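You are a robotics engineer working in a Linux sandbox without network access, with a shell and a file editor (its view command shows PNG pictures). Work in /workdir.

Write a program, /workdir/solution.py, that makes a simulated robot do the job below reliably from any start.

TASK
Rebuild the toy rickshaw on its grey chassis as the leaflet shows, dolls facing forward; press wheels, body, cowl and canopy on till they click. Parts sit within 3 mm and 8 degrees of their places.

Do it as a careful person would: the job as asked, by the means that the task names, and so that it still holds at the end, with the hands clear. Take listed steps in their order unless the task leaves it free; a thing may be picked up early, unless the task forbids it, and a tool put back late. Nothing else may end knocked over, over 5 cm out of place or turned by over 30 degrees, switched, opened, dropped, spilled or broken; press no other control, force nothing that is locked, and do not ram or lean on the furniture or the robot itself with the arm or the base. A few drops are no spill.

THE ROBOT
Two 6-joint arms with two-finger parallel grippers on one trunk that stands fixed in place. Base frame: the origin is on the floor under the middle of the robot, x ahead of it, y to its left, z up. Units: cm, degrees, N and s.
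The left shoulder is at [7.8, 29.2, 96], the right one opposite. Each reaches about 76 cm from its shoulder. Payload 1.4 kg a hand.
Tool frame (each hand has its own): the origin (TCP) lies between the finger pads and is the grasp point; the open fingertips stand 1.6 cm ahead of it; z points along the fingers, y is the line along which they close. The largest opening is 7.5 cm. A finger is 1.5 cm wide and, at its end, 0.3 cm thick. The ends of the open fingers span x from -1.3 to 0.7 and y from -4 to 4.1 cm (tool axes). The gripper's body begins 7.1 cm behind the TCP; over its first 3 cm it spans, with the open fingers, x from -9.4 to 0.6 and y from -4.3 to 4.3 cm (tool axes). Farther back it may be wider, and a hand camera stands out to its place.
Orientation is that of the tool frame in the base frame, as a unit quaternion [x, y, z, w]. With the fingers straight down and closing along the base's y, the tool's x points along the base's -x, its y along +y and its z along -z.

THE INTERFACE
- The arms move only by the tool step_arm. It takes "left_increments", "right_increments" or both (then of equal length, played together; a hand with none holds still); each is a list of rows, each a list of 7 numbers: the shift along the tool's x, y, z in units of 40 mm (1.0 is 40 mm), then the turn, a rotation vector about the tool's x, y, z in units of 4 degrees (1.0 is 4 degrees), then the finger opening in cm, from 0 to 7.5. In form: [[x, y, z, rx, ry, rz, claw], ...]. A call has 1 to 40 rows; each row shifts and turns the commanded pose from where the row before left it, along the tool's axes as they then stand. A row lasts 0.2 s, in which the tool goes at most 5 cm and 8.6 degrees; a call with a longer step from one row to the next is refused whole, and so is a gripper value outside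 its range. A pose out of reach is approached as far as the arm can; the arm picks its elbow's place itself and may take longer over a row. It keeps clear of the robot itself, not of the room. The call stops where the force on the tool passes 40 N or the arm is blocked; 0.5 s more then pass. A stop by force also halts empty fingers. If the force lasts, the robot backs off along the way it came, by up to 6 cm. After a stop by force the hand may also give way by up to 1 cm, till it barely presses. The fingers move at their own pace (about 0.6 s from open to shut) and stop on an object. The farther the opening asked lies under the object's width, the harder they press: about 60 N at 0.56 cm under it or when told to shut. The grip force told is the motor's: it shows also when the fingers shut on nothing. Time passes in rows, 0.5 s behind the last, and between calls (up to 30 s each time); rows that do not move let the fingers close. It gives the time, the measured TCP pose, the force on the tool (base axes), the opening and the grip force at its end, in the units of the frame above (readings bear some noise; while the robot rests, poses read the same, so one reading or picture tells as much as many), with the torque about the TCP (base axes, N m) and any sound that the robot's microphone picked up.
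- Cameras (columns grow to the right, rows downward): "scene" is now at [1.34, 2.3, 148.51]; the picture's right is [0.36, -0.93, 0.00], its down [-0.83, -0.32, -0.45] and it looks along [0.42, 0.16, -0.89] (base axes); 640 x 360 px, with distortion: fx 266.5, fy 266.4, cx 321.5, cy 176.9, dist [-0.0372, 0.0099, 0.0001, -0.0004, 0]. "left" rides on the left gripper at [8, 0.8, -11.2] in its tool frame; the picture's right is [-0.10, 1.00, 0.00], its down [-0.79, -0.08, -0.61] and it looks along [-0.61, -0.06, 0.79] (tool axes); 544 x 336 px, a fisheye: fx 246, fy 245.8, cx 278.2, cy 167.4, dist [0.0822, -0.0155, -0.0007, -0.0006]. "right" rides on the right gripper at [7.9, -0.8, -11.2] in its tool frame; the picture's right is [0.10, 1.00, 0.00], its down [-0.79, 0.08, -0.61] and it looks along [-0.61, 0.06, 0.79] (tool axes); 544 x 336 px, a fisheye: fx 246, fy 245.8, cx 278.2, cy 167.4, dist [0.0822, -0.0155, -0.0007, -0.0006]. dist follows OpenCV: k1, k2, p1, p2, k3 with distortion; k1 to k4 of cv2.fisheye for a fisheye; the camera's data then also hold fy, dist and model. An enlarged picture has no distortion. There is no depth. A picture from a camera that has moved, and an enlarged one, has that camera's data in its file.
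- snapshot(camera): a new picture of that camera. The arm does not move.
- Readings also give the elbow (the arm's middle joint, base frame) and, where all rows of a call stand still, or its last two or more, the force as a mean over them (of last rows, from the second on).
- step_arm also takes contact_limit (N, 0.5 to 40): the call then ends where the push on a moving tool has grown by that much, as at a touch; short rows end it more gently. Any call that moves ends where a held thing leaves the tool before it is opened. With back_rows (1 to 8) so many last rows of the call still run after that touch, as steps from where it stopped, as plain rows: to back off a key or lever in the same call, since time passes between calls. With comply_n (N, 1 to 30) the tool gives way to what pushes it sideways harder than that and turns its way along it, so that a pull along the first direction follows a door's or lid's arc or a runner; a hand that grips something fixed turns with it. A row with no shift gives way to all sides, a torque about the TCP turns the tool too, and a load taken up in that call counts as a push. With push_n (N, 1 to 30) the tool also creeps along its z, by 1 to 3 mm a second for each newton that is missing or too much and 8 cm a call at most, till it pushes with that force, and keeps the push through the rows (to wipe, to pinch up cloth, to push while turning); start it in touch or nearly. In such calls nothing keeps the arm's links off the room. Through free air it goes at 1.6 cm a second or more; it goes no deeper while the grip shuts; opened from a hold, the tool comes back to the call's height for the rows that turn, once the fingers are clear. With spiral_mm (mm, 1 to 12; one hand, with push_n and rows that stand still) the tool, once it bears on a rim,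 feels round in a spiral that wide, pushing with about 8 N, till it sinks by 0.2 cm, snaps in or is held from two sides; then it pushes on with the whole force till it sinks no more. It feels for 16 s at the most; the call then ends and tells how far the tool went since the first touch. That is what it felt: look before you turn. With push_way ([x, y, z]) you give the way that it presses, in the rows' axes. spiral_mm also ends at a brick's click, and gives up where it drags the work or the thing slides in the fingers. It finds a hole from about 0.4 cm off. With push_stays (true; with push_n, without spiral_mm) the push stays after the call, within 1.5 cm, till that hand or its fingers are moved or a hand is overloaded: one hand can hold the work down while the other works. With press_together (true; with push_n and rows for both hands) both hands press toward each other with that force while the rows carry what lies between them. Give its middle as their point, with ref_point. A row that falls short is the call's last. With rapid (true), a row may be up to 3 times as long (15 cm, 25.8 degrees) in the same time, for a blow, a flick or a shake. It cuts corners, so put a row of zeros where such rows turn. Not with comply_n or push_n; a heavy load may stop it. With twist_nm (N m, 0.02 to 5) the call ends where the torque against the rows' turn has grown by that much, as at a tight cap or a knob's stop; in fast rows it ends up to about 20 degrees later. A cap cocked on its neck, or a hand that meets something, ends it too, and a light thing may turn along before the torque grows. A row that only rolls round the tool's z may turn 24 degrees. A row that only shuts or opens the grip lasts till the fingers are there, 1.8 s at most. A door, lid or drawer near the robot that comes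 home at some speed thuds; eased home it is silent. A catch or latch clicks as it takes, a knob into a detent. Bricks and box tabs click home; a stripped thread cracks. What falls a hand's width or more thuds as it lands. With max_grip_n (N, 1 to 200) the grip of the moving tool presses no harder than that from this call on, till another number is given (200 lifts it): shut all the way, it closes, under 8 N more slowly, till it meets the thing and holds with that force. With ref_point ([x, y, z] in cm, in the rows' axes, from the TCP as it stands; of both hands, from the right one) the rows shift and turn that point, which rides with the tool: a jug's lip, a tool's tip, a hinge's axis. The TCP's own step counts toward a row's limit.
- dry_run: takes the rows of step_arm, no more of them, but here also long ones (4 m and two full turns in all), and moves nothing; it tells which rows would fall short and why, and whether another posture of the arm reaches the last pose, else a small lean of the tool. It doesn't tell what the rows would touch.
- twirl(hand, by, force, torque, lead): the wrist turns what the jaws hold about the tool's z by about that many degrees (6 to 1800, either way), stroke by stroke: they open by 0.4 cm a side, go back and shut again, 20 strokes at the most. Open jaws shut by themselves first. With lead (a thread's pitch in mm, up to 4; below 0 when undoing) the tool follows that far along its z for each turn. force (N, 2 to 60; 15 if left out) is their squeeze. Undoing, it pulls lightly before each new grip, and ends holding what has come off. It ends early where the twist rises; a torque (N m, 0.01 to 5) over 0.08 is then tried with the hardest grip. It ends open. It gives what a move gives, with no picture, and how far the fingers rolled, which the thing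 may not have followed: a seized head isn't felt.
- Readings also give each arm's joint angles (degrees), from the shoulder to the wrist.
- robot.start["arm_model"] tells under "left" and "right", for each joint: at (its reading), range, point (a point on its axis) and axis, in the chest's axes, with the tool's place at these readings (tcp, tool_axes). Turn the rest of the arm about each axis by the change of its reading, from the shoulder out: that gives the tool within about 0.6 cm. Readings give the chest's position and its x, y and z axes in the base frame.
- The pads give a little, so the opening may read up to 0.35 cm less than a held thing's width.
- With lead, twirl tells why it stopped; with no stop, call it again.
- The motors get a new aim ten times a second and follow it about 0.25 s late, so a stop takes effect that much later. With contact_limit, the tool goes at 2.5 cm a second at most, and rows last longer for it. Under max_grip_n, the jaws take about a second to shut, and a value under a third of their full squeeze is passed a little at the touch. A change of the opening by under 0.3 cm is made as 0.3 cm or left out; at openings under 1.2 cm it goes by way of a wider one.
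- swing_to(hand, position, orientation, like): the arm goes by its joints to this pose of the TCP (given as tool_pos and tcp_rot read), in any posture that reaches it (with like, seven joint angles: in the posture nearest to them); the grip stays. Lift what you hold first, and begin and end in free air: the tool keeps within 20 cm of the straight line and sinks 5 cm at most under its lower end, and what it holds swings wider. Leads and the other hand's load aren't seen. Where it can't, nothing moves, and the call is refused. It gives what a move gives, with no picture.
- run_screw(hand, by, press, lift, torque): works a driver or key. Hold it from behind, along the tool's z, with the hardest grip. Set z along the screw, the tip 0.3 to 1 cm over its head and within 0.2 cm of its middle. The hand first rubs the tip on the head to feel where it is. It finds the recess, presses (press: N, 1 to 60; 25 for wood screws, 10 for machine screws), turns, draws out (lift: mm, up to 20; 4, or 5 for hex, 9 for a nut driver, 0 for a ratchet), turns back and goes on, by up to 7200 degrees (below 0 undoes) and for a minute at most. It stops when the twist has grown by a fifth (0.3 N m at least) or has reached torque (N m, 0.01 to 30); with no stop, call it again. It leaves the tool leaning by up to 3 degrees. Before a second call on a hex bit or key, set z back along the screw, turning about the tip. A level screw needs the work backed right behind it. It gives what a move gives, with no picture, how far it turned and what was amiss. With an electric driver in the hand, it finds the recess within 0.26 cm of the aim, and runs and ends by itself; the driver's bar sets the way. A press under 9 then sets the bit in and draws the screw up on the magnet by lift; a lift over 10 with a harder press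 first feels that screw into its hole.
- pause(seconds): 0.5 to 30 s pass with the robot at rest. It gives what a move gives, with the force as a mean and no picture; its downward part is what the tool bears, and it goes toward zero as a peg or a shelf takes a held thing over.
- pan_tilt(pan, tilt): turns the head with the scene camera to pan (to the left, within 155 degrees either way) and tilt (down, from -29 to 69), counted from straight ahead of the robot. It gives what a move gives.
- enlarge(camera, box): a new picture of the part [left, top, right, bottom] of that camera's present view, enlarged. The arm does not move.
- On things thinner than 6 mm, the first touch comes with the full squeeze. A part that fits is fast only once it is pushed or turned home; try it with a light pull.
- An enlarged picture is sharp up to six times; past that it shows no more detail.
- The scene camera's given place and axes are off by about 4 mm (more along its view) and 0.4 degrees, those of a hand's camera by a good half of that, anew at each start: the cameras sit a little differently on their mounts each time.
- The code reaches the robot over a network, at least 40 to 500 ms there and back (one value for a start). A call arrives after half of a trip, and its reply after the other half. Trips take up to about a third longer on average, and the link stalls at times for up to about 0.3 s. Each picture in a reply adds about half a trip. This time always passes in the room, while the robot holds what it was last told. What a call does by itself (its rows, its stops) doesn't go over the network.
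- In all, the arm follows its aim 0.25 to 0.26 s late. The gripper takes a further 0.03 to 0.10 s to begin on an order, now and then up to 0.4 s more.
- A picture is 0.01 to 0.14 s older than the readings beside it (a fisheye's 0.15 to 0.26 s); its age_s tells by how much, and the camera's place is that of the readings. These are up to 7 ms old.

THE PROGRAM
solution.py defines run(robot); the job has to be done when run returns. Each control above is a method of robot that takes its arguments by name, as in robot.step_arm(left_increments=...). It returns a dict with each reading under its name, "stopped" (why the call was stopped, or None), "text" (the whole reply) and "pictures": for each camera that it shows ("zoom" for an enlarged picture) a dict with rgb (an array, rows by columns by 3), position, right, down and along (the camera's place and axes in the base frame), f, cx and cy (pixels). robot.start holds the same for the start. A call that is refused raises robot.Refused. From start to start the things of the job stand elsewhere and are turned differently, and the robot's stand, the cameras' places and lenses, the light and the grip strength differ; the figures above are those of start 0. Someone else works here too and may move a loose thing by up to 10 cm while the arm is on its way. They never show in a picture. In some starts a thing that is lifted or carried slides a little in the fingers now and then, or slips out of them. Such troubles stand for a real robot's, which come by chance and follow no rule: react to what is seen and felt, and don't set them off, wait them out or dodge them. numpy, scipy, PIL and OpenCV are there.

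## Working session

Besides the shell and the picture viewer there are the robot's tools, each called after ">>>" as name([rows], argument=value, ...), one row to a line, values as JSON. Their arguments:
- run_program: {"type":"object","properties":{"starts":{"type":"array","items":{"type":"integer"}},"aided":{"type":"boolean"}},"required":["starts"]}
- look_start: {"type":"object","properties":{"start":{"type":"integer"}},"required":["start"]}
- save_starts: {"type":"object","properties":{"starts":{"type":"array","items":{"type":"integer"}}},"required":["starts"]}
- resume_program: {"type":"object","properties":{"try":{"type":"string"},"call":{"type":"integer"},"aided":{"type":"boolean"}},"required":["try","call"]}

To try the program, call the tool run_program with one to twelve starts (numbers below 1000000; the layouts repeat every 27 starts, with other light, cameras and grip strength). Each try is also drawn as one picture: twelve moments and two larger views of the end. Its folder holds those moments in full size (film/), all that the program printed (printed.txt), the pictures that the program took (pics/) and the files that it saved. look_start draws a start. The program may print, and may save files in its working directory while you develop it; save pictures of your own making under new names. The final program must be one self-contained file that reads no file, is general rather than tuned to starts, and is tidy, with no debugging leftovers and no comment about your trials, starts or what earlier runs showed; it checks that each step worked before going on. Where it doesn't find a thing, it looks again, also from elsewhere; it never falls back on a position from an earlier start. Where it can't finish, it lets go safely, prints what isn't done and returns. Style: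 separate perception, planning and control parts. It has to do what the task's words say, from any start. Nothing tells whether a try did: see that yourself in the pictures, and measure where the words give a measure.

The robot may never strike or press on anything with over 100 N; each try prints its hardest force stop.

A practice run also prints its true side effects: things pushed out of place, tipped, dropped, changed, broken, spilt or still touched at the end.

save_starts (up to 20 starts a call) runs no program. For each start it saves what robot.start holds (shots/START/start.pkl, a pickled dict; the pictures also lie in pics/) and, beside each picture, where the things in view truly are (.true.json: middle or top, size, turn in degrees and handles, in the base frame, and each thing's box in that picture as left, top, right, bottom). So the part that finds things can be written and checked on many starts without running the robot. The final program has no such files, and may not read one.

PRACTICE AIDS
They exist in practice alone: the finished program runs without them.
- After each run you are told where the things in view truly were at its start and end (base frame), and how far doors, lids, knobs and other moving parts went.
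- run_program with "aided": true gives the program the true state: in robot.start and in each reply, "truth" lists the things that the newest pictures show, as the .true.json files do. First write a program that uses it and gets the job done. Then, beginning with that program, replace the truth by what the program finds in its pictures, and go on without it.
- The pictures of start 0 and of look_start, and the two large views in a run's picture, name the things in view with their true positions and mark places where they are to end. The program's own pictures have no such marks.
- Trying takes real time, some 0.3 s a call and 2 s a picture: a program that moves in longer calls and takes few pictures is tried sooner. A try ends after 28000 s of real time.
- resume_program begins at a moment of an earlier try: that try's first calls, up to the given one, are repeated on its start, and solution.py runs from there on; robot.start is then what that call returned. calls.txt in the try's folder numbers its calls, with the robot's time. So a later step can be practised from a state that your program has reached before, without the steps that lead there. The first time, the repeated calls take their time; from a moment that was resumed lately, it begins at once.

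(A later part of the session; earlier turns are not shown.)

```bash
cd /workdir; cat src/spot.py src/scout.py; cat /tmp/dry.py; ls runs | tail -14; tail -3 runs/046_start59/log.txt; cat runs/046_start59/printed.txt | tail
```

```text
import cv2
import numpy as np
from geo import *
from vision import *
from parts import HEAD


def resemblance(seen, colours):
    """How much tones, taken relative to the table's, look like each of some colours lit from above: from 0 to 1."""
    wanted = 0.75 * (tones(colours) - tones(COLOURS["table"]))
    off, strength, hue = seen[..., None, :] - wanted, norm(wanted[:, 1:]), unit(wanted[:, 1:] + 1e-6)
    paler, beside = np.sum(off[..., 1:] * hue, -1), off[..., 1] * hue[:, 1] - off[..., 2] * hue[:, 0]
    misfit = (off[..., 0] / 0.33) ** 2 + (paler / (0.07 + 0.35 * strength)) ** 2 + (beside / (0.07 + 0.15 * strength)) ** 2
    return np.exp(-0.5 * misfit) * np.clip(norm(seen)[..., None] / (norm(wanted) + 1e-3) * 4 - 0.8, 0, 1)


def bareness(seen):
    """How much such tones look like the table, a tray or a faint shadow on them."""
    return np.clip((seen[..., 0] + 0.45) / 0.35, 0, 1) * np.clip((0.4 - norm(seen[..., 1:])) / 0.2, 0, 1)


def swollen(image, pixels):
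    return cv2.dilate(image, cv2.getStructuringElement(cv2.MORPH_ELLIPSE, (2 * int(pixels) + 1,) * 2))


def edge_maps(picture, slack):
    """For sixteen directions, how clearly the picture grows lighter that way within so many pixels of each one."""
    slopes = np.dstack(np.gradient(picture.blurred(1)[..., 0])[::-1])
    turned = (slopes @ axes for axes in np.float32(turn("z", np.arange(16) * 22.5)[:, :2, :2]))
    clear = (np.maximum(each[..., 0] - 1.2 * np.abs(each[..., 1]) - 0.004, 0) for each in turned)
    return np.array([cv2.GaussianBlur(swollen(each / (each + 0.015), slack), (0, 0), slack / 2) for each in clear])


def facing(picture, shape, poses, others):
    """For some turns of a doll about its axis, how well its skin and hair lie where the picture shows them."""
    head, steps = apply(poses[0], HEAD), np.linspace(-0.75, 0.75, 30)
    axes, disc = frame_along(head, (0, 1, 0)), np.array([(a, b, 0) for a in steps for b in steps if np.hypot(a, b) < 0.75])
    rays = unit(head + disc @ axes.T)
    rays = rays[first_hits(others, rays)[0] > norm(head)]
    white = np.median(picture.tones[picture.tones[..., 0] >= np.percentile(picture.tones[..., 0], 80)], 0)
    warmth = (picture.sample(picture.pixels(rays)[None])[0] - white) @ (0, 1, -1) if len(rays) else np.zeros(0)
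    skin = [np.all(first_hits([(shape, t)], rays)[1] == COLOURS["skin"], 1) for t in poses]
    return skin @ np.clip((warmth - 0.22) / 0.12, -1, 1)


class Overview:
    """A picture of the table from above, made ready for seeking things in it. Poses are in the camera's frame."""

    STRIDE = 3

    def __init__(self, picture, table, known):
        self.picture = picture
        self.pixels = np.stack(np.meshgrid(*(np.arange(1, size, self.STRIDE) for size in picture.size)), -1)
        self.rays = picture.rays(self.pixels)
        self.update(table, known)
        self.scale = picture.focal[0] / np.percentile(self.distances(self.rays, 0), 30)
        coarse, size = picture.sample(self.pixels, picture.blurred(1.4)), self.scale / self.STRIDE
        white = np.median(coarse[(coarse[..., 0] >= np.percentile(coarse[..., 0], 65))], 0)
        light = cv2.morphologyEx(coarse[..., 0], cv2.MORPH_CLOSE, np.ones((int(9 * size),) * 2))
        light = cv2.GaussianBlur(np.maximum(light, white[0] - 0.3), (0, 0), 2 * size)
        self.tones = picture.tones - white
        self.tones[..., 0] += white[0] - cv2.resize(light, tuple(picture.size))

    def update(self, table, known):
        """`table` is a level pose on the table's top; `known` holds the shapes and poses of what is known to be there."""
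        self.table, self.known = table, known
        self.cover = first_hits(known, self.rays.reshape(-1, 3))[0].reshape(self.rays.shape[:2])

    def distances(self, rays, height):
        """How far along each ray it is to this height over the table."""
        return (self.table[:3, 3] @ self.table[:3, 2] + height) / np.minimum(rays @ self.table[:3, 2], -0.05)

    def shows(self, points, margin=4):
        """Which points are in the picture and not behind anything known."""
        pixels = self.picture.pixels(points)
        cells = np.clip(pixels // self.STRIDE, 0, np.array(self.cover.shape[::-1]) - 1).astype(int)
        return self.picture.inside(pixels, margin) & (self.cover[cells[..., 1], cells[..., 0]] > norm(points) - 1)

    def seen(self, pixels, blur):
        return self.picture.sample(pixels, cv2.GaussianBlur(self.tones, (0, 0), blur))

    def spots(self, shape, likely, count):
        """Rays toward the patches that have the colours and the size of a shape. `likely` is a test for points."""
        size, distances = shape.reach * self.scale / self.STRIDE, self.distances(self.rays, 1.2)
        alike = resemblance(self.seen(self.pixels, 1), shape.main_colours).astype(np.float32)
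        ends = np.rint(2 * size * (1 + turn("z", np.arange(0, 180, 15))[:, None, :2, 0] * [[1], [-1]])).astype(int)
        rods = [cv2.line(np.zeros((int(4 * size) + 2,) * 2, np.uint8), *map(tuple, pair.tolist()), 1) for pair in ends]
        alike -= np.max([cv2.morphologyEx(swollen(alike, 1), cv2.MORPH_OPEN, rod) for rod in rods], 0).reshape(alike.shape)
        alike = np.maximum(alike, 0) * (1 - swollen(np.uint8(self.cover < distances + 1), 1))[..., None]
        near, far = (cv2.GaussianBlur(alike, (0, 0), share * size).reshape(alike.shape) for share in (0.35, 1.3))
        merit = np.sqrt(np.maximum(near - far, 0)).mean(-1)
        peaks = (merit >= swollen(merit, 0.6 * size)) & (merit > 0.12)
        peaks[peaks] = likely(apply(inv(self.table), self.rays[peaks] * distances[peaks, None]))
        return self.rays[peaks][np.argsort(-merit[peaks])[:count]]

    def guesses(self, shape, ray):
        """Tries a shape in each rest and heading near a ray; gives merits and poses, the best first."""
        cell, inner, slide = shape.reach / 10, 12, 7
        axes, distance = frame_along(ray, (0, 1, 0)), self.distances(ray, 1.2)
        steps = np.arange(-inner - slide, inner + slide + 1) * cell
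        rays = unit(ray * distance + steps[:, None, None] * axes[:, 0] + steps[:, None] * axes[:, 1])
        pixels = self.picture.pixels(rays)
        seen = self.seen(pixels, max(0.5, 0.35 * cell * self.scale))
        seen[..., 0] -= np.clip(np.percentile(seen[..., 0], 55), -0.3, 0)
        colours, kinds = np.unique(shape.colours, axis=0, return_inverse=True)
        layers = np.dstack([resemblance(seen, colours), bareness(seen)])
        cover = np.where(self.picture.inside(pixels), first_hits(self.known, rays.reshape(-1, 3))[0].reshape(rays.shape[:2]), 0)
        layers[np.isfinite(cover), -1] = 0.75
        layers[cover < distance + 1, :-1] = 0.25
        windows = np.lib.stride_tricks.sliding_window_view(layers, (2 * inner + 1,) * 2, (0, 1)).reshape((2 * slide + 1) ** 2, -1)
        shifts, core, found = rays[inner:-inner, inner:-inner].reshape(-1, 3), rays[slide:-slide, slide:-slide].reshape(-1, 3), []
        for rest, _ in shape.rests:
            height = apply(rest, shape.middle)[2] + 0.2
            alike = (shape.alike or 24) if abs(rest[2, 2]) > 0.9 else 1
            for turned in pose(axes=self.table[:3, :3]) @ turn("z", np.arange(0, 360 / alike, 15)) @ rest:
                turned[:3, 3] = -turned[:3, :3] @ shape.middle
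                t = pose(ray * self.distances(ray, height)) @ turned
                depth, solid = shape.cast(inv(t)[:3, 3], core @ t[:3, :3])
                within = np.isfinite(depth)
                ring = swollen(np.uint8(within).reshape(2 * inner + 1, -1), 2).ravel() - within
                inside = (kinds.ravel()[solid] == np.arange(len(colours))[:, None]) * within
                merits = windows[:, :inside.size] @ inside.ravel() / within.sum() * (windows[:, inside.size:] @ ring / ring.sum())
                best = shifts[merits.argmax()]
                found.append((merits.max() + 0.03 * (rest[2, 2] > 0.9), pose(best * self.distances(best, height)) @ turned))
        return sorted(found, key=lambda entry: -entry[0])

    def sharpened(self, picture, shape, guesses):
        """Slides guesses to where their outlines stand out best in a sharper picture; keeps the unlike ones."""
        scale, found, unlike = picture.focal[0] / norm(apply(guesses[0][1], shape.middle)), [], []
        maps, steps = edge_maps(picture, (0.06 + 0.025 * shape.reach) * scale), np.rint(np.linspace(-1.4, 1.4, 25) * scale)
        slides = np.stack(np.meshgrid(steps, steps), -1).reshape(-1, 2)
        for merit, t in guesses[:70]:
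            outline = Outline(picture, shape, t, (), 50)
            if merit > 0.55 * guesses[0][0] and outline.distinct.sum() > 5:
                ways = np.rint(heading(outline.outward * np.sign(outline.contrast[:, :1])) / 22.5).astype(int) % 16
                columns, rows = np.clip(outline.pixel + slides[:, None], 0, picture.size - 1).astype(int).transpose(2, 0, 1)
                gains = np.average(maps[ways, rows, columns], 1, outline.weight * outline.distinct) - 0.04 * norm(slides) / scale
                middle = apply(t, shape.middle)
                ray = picture.rays(picture.pixels(middle) + slides[gains.argmax()])
                found.append(((merit + 2 * gains.max()) / 3, pose(ray * (middle @ self.table[:3, 2]) / (ray @ self.table[:3, 2]) - middle) @ t))
        for merit, t in sorted(found, key=lambda entry: -entry[0]):
            if all(angle_between(t, shape.nearest_alike(other, t)) > 50 for _, other in unlike):
                unlike.append((merit, t))
        return unlike

    def proof(self, picture, shape, guesses, doubt):
        """Fits guesses in a sharper picture. Gives the best fit, marked as `sure` or not, or None if none is good.
        `doubt` is that of the table's pose."""
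        fits, guesses = [], self.sharpened(picture, shape, guesses)
        for count, (likeness, t) in enumerate(guesses[:10]):
            best = max((fit.agreement for fit, *_ in fits), default=None)
            if likeness < 0.6 * guesses[0][0] or best and (best < min(0.12 * count, 0.5) or best > 0.95 and likeness < 0.85 * guesses[0][0]):
                break
            middle = apply(t, shape.middle)
            level, sight = (inv(t) @ pose(middle, axes) for axes in (self.table[:3, :3], frame_along(middle, (0, 1, 0))))
            lever = adjoint(inv(t @ level) @ self.table)
            unsure, aside = np.sqrt(np.diag(lever @ doubt @ lever.T)), 0.1 + 0.04 * shape.reach
            covariance = spread((aside, aside, 0.35 + 1.2 * unsure[2]), 0, sight)
            fit = best_fit(picture, shape, t, covariance + spread(0, (*(2 + 4 / shape.reach + np.degrees(unsure[3:5])), 8), level), self.known)
            chief, colours = self.colouring(shape, fit.pose)
            if chief > 0.28 and fit.extent > 2 * shape.reach and self.has_room(shape, fit.pose):
                fits.append((fit, likeness, chief, colours))
            elif not fits and count > 3:
                break
        if not fits:
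            return None
        extent = max((fit for fit, *_ in fits), key=lambda fit: fit.merit).extent
        ratings = np.array([(fit.merit - 0.5) * fit.extent / extent + 0.3 * (likeness + colours) for fit, likeness, _, colours in fits])
        best, likeness, chief, _ = fits[ratings.argmax()]
        rivals = [shape.turn_between(fit.pose, best.pose) > 35 for fit, *_ in fits]
        merit = best.merit * min(1, 0.25 + best.extent / Outline(picture, shape, best.pose).weight.sum())
        best.sure = bool(merit > 0.78 and np.all(ratings[rivals] < ratings.max() - 0.08))
        return best if merit > 0.72 or merit > 0.5 and merit + 0.5 * (chief + likeness) > 1.25 else None

    def colouring(self, shape, t):
        """How well the picture shows a shape's colours at a pose: its chief colour, and all of them."""
        middle, steps = apply(t, shape.middle), np.linspace(-shape.reach, shape.reach, 45)
        axes = frame_along(middle, (0, 1, 0))
        rays = unit(middle + steps[:, None, None] * axes[:, 0] + steps[:, None] * axes[:, 1]).reshape(-1, 3)
        depth, colours = first_hits([(shape, t)], rays)
        shown = (depth < first_hits(self.known, rays)[0]) & self.picture.inside(self.picture.pixels(rays))
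        if not shown.any():
            return 0, 0
        colours, kinds = np.unique(colours[shown], axis=0, return_inverse=True)
        alike = resemblance(self.seen(self.picture.pixels(rays[shown])[None], 0.5)[0], colours)[np.arange(shown.sum()), kinds.ravel()]
        chief = np.all(colours == shape.main_colours[0], 1)[kinds.ravel()]
        return alike[chief].sum() / (chief.sum() + 0.05 * len(chief)), alike.mean()

    def has_room(self, shape, t):
        """Whether a shape can be at a pose, and is mostly in sight there."""
        skin = np.column_stack([apply(t, shape.skin[:, :3]), shape.skin[:, 3]])
        return self.shows(skin[:, :3]).mean() > 0.6 and all(other.gap(at, skin) > -0.45 for other, at in self.known)

    def ridges(self, sign):
        """For eight directions, how much each pixel looks like a thin line on pale ground: bright, or with sign -1 dark."""
        light, width, maps = self.tones[..., 0], max(2.0, (0.3 + 0.08 * sign) * self.scale), []
        offsets = np.stack(np.meshgrid(*[np.arange(-12, 13)] * 2, 0), -1)[:, :, 0]
        for axes in turn("z", np.arange(8) * 22.5)[:, :3, :3]:
            along, across, _ = np.moveaxis(offsets @ axes, -1, 0)
            strips = [np.exp(-0.5 * (along / 3) ** 2 - 0.5 * ((across - side * width) / 0.6) ** 2) for side in (0, -1, 1)]
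            middle, *sides = (cv2.filter2D(light, -1, strip / strip.sum()) for strip in strips)
            ridge = np.maximum(np.min(sign * (middle - np.array(sides)), 0) - 0.008, 0)
            maps.append(np.float32(ridge / (ridge + 0.015) * (np.min(sides, 0) > -0.35)))
        return np.maximum(maps - np.roll(maps, 4, 0), 0)

    def traces(self, shape, headings):
        """The poses in which a standing shape's lines and prints suit the picture best, with the share that is seen."""
        sign, points, tangents = shape.lines
        layers = [*self.ridges(sign), *(np.float32(resemblance(self.tones, [COLOURS[colour]])[..., 0]) for colour, _ in shape.prints)]

        def scores(poses, slack):
            maps = np.array([cv2.GaussianBlur(swollen(layer, slack * self.scale), (0, 0), 0.5 + 0.3 * slack * self.scale) for layer in layers])

            def support(here, layer):
                columns, rows = np.moveaxis(np.clip(self.picture.pixels(here) + 0.5, 0, self.picture.size - 1).astype(int), -1, 0)
                return np.mean((maps[layer, rows, columns] - 0.12 - 0.1 * slack) * self.shows(here), 1)

            for batch in np.array_split(poses.astype(np.float32), 1 + len(poses) // 3000):
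                here, there = (apply(batch, p) for p in (points, points + 0.3 * tangents))
                ways = np.rint(heading(self.picture.pixels(there) - self.picture.pixels(here)) / 22.5).astype(int) % 8
                yield support(here, ways) + sum(support(apply(batch, spots), 8 + n) / 3 for n, (_, spots) in enumerate(shape.prints))
< truncated lines 222-278 >
...nt is self.rig.table:
                self.check(thing)
        for index, thing in enumerate(loose):
            if not thing.found and all(other.found for other in loose[:index] if other.shape is thing.shape):
                self.seek(thing)
        if not traced[1]:
            self.trace(TRAY, np.arange(0, 180, 5), 0.32)
        self.view.update(*self.expected())

    def trace(self, shape, headings, least):
        """Finds the leaflet or the trays; tells whether one was seen."""
        rig, camera, left = self.rig, self.hand.camera, [thing for thing in self.rig.things if thing.shape is shape]
        self.view.update(*self.expected(left))
        taken, traces = [], self.view.traces(shape, headings)
        for (merit, t), (next_best, _) in zip(traces, traces[1:]):
            if merit + 0.6 * (merit - next_best) < least or not left or any(norm((t - other)[:3, 3]) < 22 for other in taken):
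                continue
            taken.append(t)
            thing = min(left, key=lambda thing: norm((thing.pose - camera.pose @ t)[:3, 3]) if thing.found else 22)
            left.remove(thing)
            t = shape.nearest_alike(t, inv(camera.pose) @ thing.pose)
            noise = np.sqrt(0.5 / merit) * np.array([(0.3, 0.3, 0.5), (1.5, 1.5, 1)])
            if thing.found and rig.belief.surprise(camera, thing, t, *noise) < 5:
                rig.belief.tell(camera, thing, t, *noise)
            elif not thing.found or merit > 1.2 * least:
                self.enter(thing, t, spread(*noise))
                settle(rig, thing)
        return bool(taken)

    def enter(self, thing, t, covariance):
        thing.place(self.hand.camera, t, covariance)
        thing.attach(self.rig.table)
        thing.found = True

    def is_near(self, thing, points):
        """Which points on the table may be where a thing was last seen."""
        return norm((points - apply(thing.local, thing.shape.middle))[:, :2]) < 1.5 + 3 * self.vagueness(thing)

    def twins(self, thing):
        return [other for other in self.rig.things if other.shape is thing.shape and other is not thing and other.found
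                and not other.holder]

    def check(self, thing):
        """Measures a thing that is in sight. If it is not clearly where it should be, it is recognised anew."""
        camera, belief = self.hand.camera, self.rig.belief
        self.view.update(*self.expected(thing.members))
        if not self.in_sight(thing.shape, inv(camera.pose) @ thing.pose, 0.8):
            return
        picture = self.vagueness(thing) < 0.6 and self.hand.picture(thing.middle, thing.shape.reach + 2)
        clear = thing.sure and picture and self.eyes.fit(picture, self.hand, thing).agreement > 0.85
        fit = not clear and (picture or not self.twins(thing)) and self.recognise(thing, functools.partial(self.is_near, thing))
        if fit:
            fit.pose = thing.shape.nearest_alike(fit.pose, inv(camera.pose) @ thing.pose)
            if belief.surprise(camera, thing, fit.pose, 0.4, (4, 4, 90 if thing.shape.round else 4)) < 4:
                thing.sure |= fit.sure
            elif fit.sure or not thing.sure or fit.merit > 0.72 and self.eyes.fit(fit.picture, self.hand, thing).agreement < fit.agreement - 0.1:
                return self.take_in(thing, fit)
            else:
                fit = None
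        if picture:
            doubted = not (thing.sure or fit) and self.eyes.fit(picture, self.hand, thing).agreement < 0.75
            thing.found = not doubted and self.eyes.take_in(picture, self.hand, thing) is not False
        elif fit:
            thing.loosen(spread(0, (0, 0, 90 * thing.shape.round)))
            belief.absorb(camera, thing, fit)

    def seek(self, thing):
        def likely(points):
            taken = [self.is_near(twin, points) for twin in self.twins(thing)]
            return (distances_out(self.rig, points).min(0) < 70) & (points[:, 0] > 15) & ~np.any(taken, 0)

        self.view.update(*self.expected())
        fit = self.recognise(thing, likely)
        if fit:
            self.take_in(thing, fit)

    def take_in(self, thing, fit):
        self.enter(thing, fit.pose, spread(2, 20))
        self.rig.belief.absorb(self.hand.camera, thing, fit)
        thing.sure = fit.sure
        settle(self.rig, thing)

    def in_sight(self, shape, t, share):
        points, lens = apply(t, shape.skin[:, :3]), self.hand.lens
        return np.mean(self.view.shows(points) & lens.inside(lens.pixels(points))) > share

    def recognise(self, thing, likely):
        """Enlarges the places that look most like a thing with all that sits on it; gives the fit that proves it there."""
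        shape = functools.reduce(lambda whole, part: whole.joined(part.shape, inv(thing.pose) @ part.pose), thing.members[1:], thing.shape)
        view, camera, fits = self.view, self.hand.camera, []
        places = [view.guesses(shape, ray) for ray in view.spots(shape, likely, 8)]
        places = [guesses for guesses in places if guesses[0][0] > 0.27 and self.in_sight(shape, guesses[0][1], 0.6)]
        for guesses in sorted(places, key=lambda guesses: -guesses[0][0])[:3]:
            picture = self.hand.picture(apply(camera.pose @ guesses[0][1], shape.middle), shape.reach + 2)
            fits.append(view.proof(picture, shape, guesses, self.rig.belief.doubt(camera, self.rig.table)))
            if fits[-1] and fits[-1].merit > 0.78:
                break
        return max(filter(None, fits), key=lambda fit: fit.merit, default=None)


def settle(rig, thing):
    """Takes in that a thing lies flat on the table or in a tray, if it looks so."""
    trays = [tray for tray in rig.things if tray.shape is TRAY and tray.found]
    beyond = min((np.max(np.abs(apply(inv(tray.pose) @ thing.pose, thing.shape.corners)[:, :2]) - TRAY.high[:2], 1) for tray in trays),
                 key=np.min, default=np.ones(1))
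    if thing.shape.lines is not None or beyond.min() > 0 and len(trays) == 2:
        height, cm, degrees = 0, 0.03, 0.5
    elif beyond.max() < 0:
        height, cm, degrees = TRAY_FLOOR, 0.03, 0.5
    else:
        height, cm, degrees = TRAY_FLOOR / 2 + 0.4 * (beyond.min() < 0), 0.35, 3
    foot, steadiness = max(((thing.free_spin() @ inv(rest), steadiness) for rest, steadiness in thing.shape.rests),
                           key=lambda entry: (thing.local @ entry[0])[2, 2])
    now, degrees = thing.local @ foot, max(degrees, 4 * (5 < steadiness < 10))
    flat = shift(*now[:2, 3], height) @ turn("z", heading(now[:3, 0]))
    if thing.shape.lines is not None or rig.belief.surprise(rig.table, thing, flat, (30, 30, 0.15 + cm), (1 + degrees, 1 + degrees, 90), foot) < 3.5:
        rig.belief.tell(rig.table, thing, flat, (30, 30, cm), (degrees, degrees, 90), foot)


class Scout:
    """Chooses where the hands look, till everything is found."""

    def __init__(self, rig, eyes, worker):
        self.rig, self.eyes, self.worker = rig, eyes, worker
        for name, shape in (("leaflet", LEAFLET), ("tray", TRAY), ("tray", TRAY), ("block", BLOCK)):
            Thing(rig, name, shape)
        self.looks = []

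    @property
    def lost(self):
        return [thing for thing in self.rig.things if not thing.found and thing.shape is not BLOCK]

    def survey(self):
        """Finds the things and the table's extent. Both hands look at the middle, so that they agree on it."""
        rig = self.rig
        self.search()
        found = [thing for thing in rig.things if thing.found and thing.shape is not LEAFLET]
        if not found:
            raise Trouble("nothing is found on the table")
        brinks = []
        for hand in rig.hands:
            points = np.vstack([apply(thing.local, thing.shape.corners) for thing in found])
            finder = self.look(hand, np.r_[(points.min(0) + points.max(0))[:2] / 2 - (4, 0), rig.level], lambda sights: 12 * (1 + sights[:, 2]))
            brinks.append(finder and Overview(hand.picture(), *finder.expected()).brink(points))
        rig.ground, rig.fences = bounds(rig, points, [brink for brink in brinks if brink is not None])
        self.search()

    def search(self, thorough=False):
        """Looks where lost things are likeliest, from ever other sides; if thorough, at the whole table."""
        rig, unseen = self.rig, np.ones(GROUND.shape[:2])
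        for tray in rig.things:
            if tray.shape is TRAY and any(thing.parent and norm(thing.middle - tray.middle) < 17 for thing in self.lost):
                tray.found = False
        sought = set(self.lost)
        for count in range(10):
            wanted = [thing for thing in self.lost if thing.shape.pinches or count < 5]
            if not wanted and not (thorough and np.mean(unseen[rig.ground > 0]) > 0.25 and count < 5):
                self.confirm()
                wanted = [thing for thing in self.lost if thing.shape.pinches]
                if not wanted:
                    break
            ground = np.dstack([GROUND, np.full(unseen.shape, rig.level + 1)])
            screens = self.screens()
            odds = unseen * lying_odds(rig, wanted, ground, screens)
            point = ground[np.unravel_index(gaussian_filter(odds, 7, mode="constant").argmax(), odds.shape)]
            nearby = odds * np.exp(-(norm(ground - point) / 12) ** 2) * np.random.default_rng(0).uniform(size=odds.shape)
            spots = ground.reshape(-1, 3)[np.argsort(-nearby, None)[:24]]
            for hand in self.hands_for(point):
                finder = self.look(hand, point, lambda sights: 12 * (1 + sights[:, 2]) + 8 * hidden(spots, sights, screens))
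                if finder:
                    unseen[finder.view.shows(apply(inv(hand.camera.pose), ground), 25)] *= 0.05
                    break
            unseen[norm(ground - point) < 10] *= 0.7
            sought.update(self.lost)
        for thing in sought:
            if thing.found:
                settle(rig, thing)
            for part in thing.members[1:] if not thing.found else ():
                part.found = False

    def confirm(self):
        """Looks from near and from the side at the things that might lie otherwise than they seemed to."""
        for thing in [thing for thing in self.rig.things if thing.shape.pinches] * 2:
            if thing.found and not thing.sure:
                points, screens = apply(thing.pose, thing.shape.skin[::8, :3]), self.screens(thing)
                lengthwise = thing.pose[:3, np.argmax(thing.shape.high - thing.shape.low)]
                any(self.look(hand, thing.middle, lambda sights: 12 * (sights[:, 2] + 0.6) ** 2 + 2 * (sights @ lengthwise) ** 2
                              + 10 * hidden(points, sights, screens), thing.shape.reach + np.array([20, 25, 31]))
                    for hand in self.hands_for(thing.middle))
        for thing in self.rig.things:
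            thing.sure = True

    def screens(self, but=None):
        return [(thing.shape, thing.pose) for thing in self.rig.scenery if isinstance(thing, Thing) and not thing.holder and thing is not but]

    def hands_for(self, point):
        return sorted(self.rig.hands, key=lambda hand: norm((point - hand.chain.base)[:2]) + 25 * bool(hand.load))

    def look(self, hand, point, wish, distances=(44, 38, 50, 30)):
        """Looks at a point from a new side and goes through what is seen; gives None if the hand can't get there."""
        self.get_ready(hand, point)
        if not self.worker.view(hand, point, lambda sights: wish(sights) + self.staleness(point, sights), distances):
            return None
        self.looks.append((point, unit(point - hand.camera.pose[:3, 3])))
        finder = Finder(self.eyes, hand, point)
        finder.go_through()
        return finder

    def get_ready(self, hand, point):
        """Clears the room over a point for a hand, and shuts its fingers so that they hide less."""
        column = np.array([(*point[:2], point[2] + height, 12) for height in (10, 25, 40)])
        for each in self.rig.hands:
            self.worker.rise(each)
        if gap_between(Room(hand).mate, column) < 4:
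            self.worker.make_way(self.rig.other(hand), column)
        hand.claw = 0

    def staleness(self, point, sights):
        """What it costs to look at a point as it has been looked at lately."""
        return sum(3 * np.exp(-(norm(point - earlier) / 10) ** 2 - (angle_to(sights, sight) / 22) ** 2) for earlier, sight in self.looks[-8:])

    def peer(self, hand, thing):
        """Brings a hand to a new and open sight of a thing from near; tells whether it could."""
        points, screens = apply(thing.pose, thing.shape.skin[::8, :3]), self.screens(thing)
        self.worker.rise(hand)
        if not self.worker.view(hand, thing.middle, lambda sights: 6 * (sights[:, 2] + 0.5) ** 2 + 10 * hidden(points, sights, screens)
                                + self.staleness(thing.middle, sights)):
            return False
        self.looks.append((thing.middle, unit(thing.middle - hand.camera.pose[:3, 3])))
        return True

    def face(self, doll):
        """Finds which way a doll faces: from its sides, and best from its front."""
        merits, spins, hand, screens = 0, turn("z", np.arange(0, 360, 4)), self.hands_for(doll.middle)[0], self.screens(doll)
        self.get_ready(hand, doll.middle)
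        for count in range(3):
            head = apply(doll.pose, HEAD)
            if not self.worker.view(hand, head, lambda sights: 12 * (sights[:, 2] + 0.45) ** 2 + 12 * hidden(head[None], sights, screens)
                                    + 3 * count * (sights @ doll.pose[:3, 0]) + self.staleness(head, sights)):
                continue
            self.looks.append((head, unit(head - hand.camera.pose[:3, 3])))
            picture = hand.picture(doll.middle, 4)
            doll.loosen(spread(0, (0, 0, 15)))
            if not self.eyes.take_in(picture, hand, doll):
                doll.found = False
                raise Trouble(f"the {doll.name} is not where it was")
            merits += facing(picture, doll.shape, inv(hand.camera.pose) @ doll.pose @ spins, self.eyes.others(hand, doll))
            doll.reframe(spins[merits.argmax()])
            merits = np.roll(merits, -merits.argmax())
            doll.loosen(spread(0, (0, 0, 5)))
            self.eyes.take_in(picture, hand, doll)
            if count and self.looks[-1][1] @ doll.pose[:3, 0] < -0.4:
                break
import sys; sys.path.insert(0,'/workdir')
import solution
class Rb:
    start={}; Refused=KeyError
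    def __getattr__(s,k): 
        def f(**a): print('LIVE',k); raise SystemExit
        return f
solution.run(Rb())
045_start16
045_start57
046_start54
046_start55
046_start56
046_start57
046_start58
046_start59
046_start60
046_start61
046_start62
046_start63
046_start64
046_start65
    see 109 r passenger  ag 0.96 ext 18 sur 0.3 [-0.01 -0.02 -0.02 -0.07 -0.02  0.04]
    trace tray 0.22 0.15 0.13 0.10
   lost block level 73.66
```

```bash
cd /workdir; sed -n 220,248p src/spot.py; sed -n 1,32p src/scout.py;  for s in 59 61 64 65; do echo == $s; ls runs/046_start$s; tail -4 runs/046_start$s/log.txt; tail -3 runs/046_start$s/calls.txt; stat -c '%y' runs/046_start$s/log.txt; done; free -m; dmesg 2>/dev/null | tail
```

```text
                ways = np.rint(heading(self.picture.pixels(there) - self.picture.pixels(here)) / 22.5).astype(int) % 8
                yield support(here, ways) + sum(support(apply(batch, spots), 8 + n) / 3 for n, (_, spots) in enumerate(shape.prints))

        spots = np.stack(np.meshgrid(np.arange(30, 95, 1.5), np.arange(-50, 70, 1.5), 0), -1).reshape(-1, 3)
        poses = (self.table @ pose(spots)[self.picture.inside(self.picture.pixels(apply(self.table, spots)))][:, None]
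                 @ turn("z", headings)).reshape(-1, 4, 4)
        merit, best = np.concatenate(list(scores(poses, 0.9))), []
        while len(best) < 4 and np.isfinite(merit).any():
            best.append(poses[merit.argmax()])
            merit[apart(poses, best[-1]) < 4] = -np.inf
        best = np.reshape(best, (-1, 4, 4))
        for slack, width in ((0.45, 1), (0.2, 0.5), (0.1, 0.25), (0, 0.12), (0, 0.05)) if len(best) else ():
            twists = SCATTER[:500] * width * [0.7, 0.7, 0.5, 0.02, 0.02, 0.04]
            poses = best[:, None] @ pose(twists[:, :3], rot(twists[:, 3:]))
            merit = np.concatenate(list(scores(poses.reshape(-1, 4, 4), slack))).reshape(len(best), -1)
            best = poses[np.arange(len(best)), merit.argmax(1)]
        return sorted(zip(merit.max(-1, initial=0), best), key=lambda entry: -entry[0]) if len(best) else []

    def brink(self, points):
        """The table's front edge: the nearest long step in lightness before some points on the table.
        Gives a level pose on it whose x points to the table, in the table's frame; or None."""
        lines = shift(y=points[:, 1].mean()) @ pose(np.outer(np.arange(12, 60, 0.25), (1, 0, 0)))[:, None] @ turn("z", np.arange(-15, 15, 0.5))
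        lines = lines[apply(inv(lines), points)[..., 0].min(-1) > 1]
        on, off = (apply(self.table @ lines, np.outer(np.arange(-36, 37, 1.5), (0, 1, 0)) + [x, 0, 0]) for x in (0.45, -0.45))
        shown = self.shows(on) & self.shows(off)
        steps = np.subtract(*(self.picture.sample(self.picture.pixels(side))[..., 0] for side in (on, off))) if len(lines) else shown
        shares = np.sum(np.clip(steps / 0.08, 0, 1) * shown, 1) / np.maximum(shown.sum(1), 20)
        clear = shares > max(0.55, 0.85 * shares.max(initial=0))
        return lines[clear][np.argmax((lines[:, 0, 3] + 20 * shares)[clear])] if clear.any() else None
import functools
import numpy as np
from scipy.ndimage import gaussian_filter
from geo import *
from spot import *
from steps import *


class Finder:
    """Goes through one overview of a hand: checks the known things in it and seeks the lost ones."""

    def __init__(self, eyes, hand, point):
        self.rig, self.eyes, self.hand = eyes.rig, eyes, hand
        self.view = Overview(hand.picture(point, 0.62 * norm(point - hand.camera.pose[:3, 3])), *self.expected())

    def expected(self, but=()):
        """The table, and the things whose places are well known, as the camera should see them."""
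        seen = inv(self.hand.camera.pose)
        return seen @ self.rig.table.pose, [(thing.shape, seen @ thing.pose) for thing in self.rig.scenery if thing not in but
                                            and self.vagueness(thing) < 0.6 + thing.shape.reach / 20]

    def vagueness(self, thing):
        return np.sqrt(np.linalg.eigvalsh(self.rig.belief.doubt(self.hand.camera, thing)[:3, :3])[-1])

    def go_through(self):
        loose = sorted((thing for thing in self.rig.things if not thing.holder and thing.shape.lines is None),
                       key=lambda thing: -thing.shape.reach)
        traced = self.trace(LEAFLET, np.arange(-40, 41, 4), 0.32), self.trace(TRAY, np.arange(0, 180, 5), 0.32)
        for thing in loose:
            if thing.found and thing.parent is self.rig.table:
                self.check(thing)
        for index, thing in enumerate(loose):
== 59
calls.txt
film
film.png
log.txt
looks.pkl
pics
printed.txt
raw.pkl
solution.py
state_0.pkl
views.pkl
    see 108 r wheel  ag 0.89 ext 11 sur 0.7 [-0.01 -0.04 -0.07  0.07 -0.09  0.07]
    see 109 r passenger  ag 0.96 ext 18 sur 0.3 [-0.01 -0.02 -0.02 -0.07 -0.02  0.04]
    trace tray 0.22 0.15 0.13 0.10
   lost block level 73.66
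108 172.9 s enlarge
109 173.3 s enlarge
110 175.2 s snapshot
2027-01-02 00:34:07.007449699 +0000
== 61
calls.txt
film
film.png
log.txt
looks.pkl
pics
printed.txt
raw.pkl
solution.py
state_0.pkl
views.pkl
    see 96 r wheel  ag 0.93 ext 11 sur 0.7 [0.02 0.01 0.01 0.09 0.02 0.05]
    see 97 r passenger  ag 0.92 ext 20 sur 0.6 [ 0.   -0.01 -0.01 -0.02 -0.05 -0.24]
    trace tray 0.17 0.17 0.16 0.11
   lost level 73.89
96 294.9 s enlarge
97 295.9 s enlarge
98 298.2 s snapshot
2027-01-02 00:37:46.432068669 +0000
== 64
calls.txt
film
film.png
log.txt
looks.pkl
pics
printed.txt
raw.pkl
solution.py
state_0.pkl
views.pkl
    see 68 r driver  ag 0.90 ext 13 sur 0.2 [ 0.01  0.02  0.02 -0.    0.01 -0.42]
    see 69 r passenger  ag 0.98 ext 18 sur 1.0 [ 0.02  0.03 -0.01 -0.03 -0.15  0.19]
    trace tray 0.22 0.21 0.12 0.10
   lost level 74.1
68 106.9 s enlarge
69 107.5 s enlarge
70 109.8 s snapshot
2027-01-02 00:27:53.171433931 +0000
== 65
calls.txt
film
film.png
log.txt
looks.pkl
pics
printed.txt
raw.pkl
solution.py
state_0.pkl
views.pkl
    see 79 l block MISSED ag 0.39 0.49 0.53 ext 9 sur 0.5 [-0. -0.  0. -0.  0. -0.]
    proof 80 block UNSURE 55/71 54/71 53/55 52/55 52/31 52/31 ext 5.2 [ 38. -22.  75.]
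    FOUND 80 block [ 37.79 -21.79  74.74] z [-0.03 -1.    0.09]
   lost level 73.74
79 154.7 s enlarge
80 156.6 s enlarge
81 158.0 s snapshot
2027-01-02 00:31:16.895442524 +0000
               total        used        free      shared  buff/cache   available
Mem:            3984         327        3719          13         121        3656
Swap:              0           0           0
```

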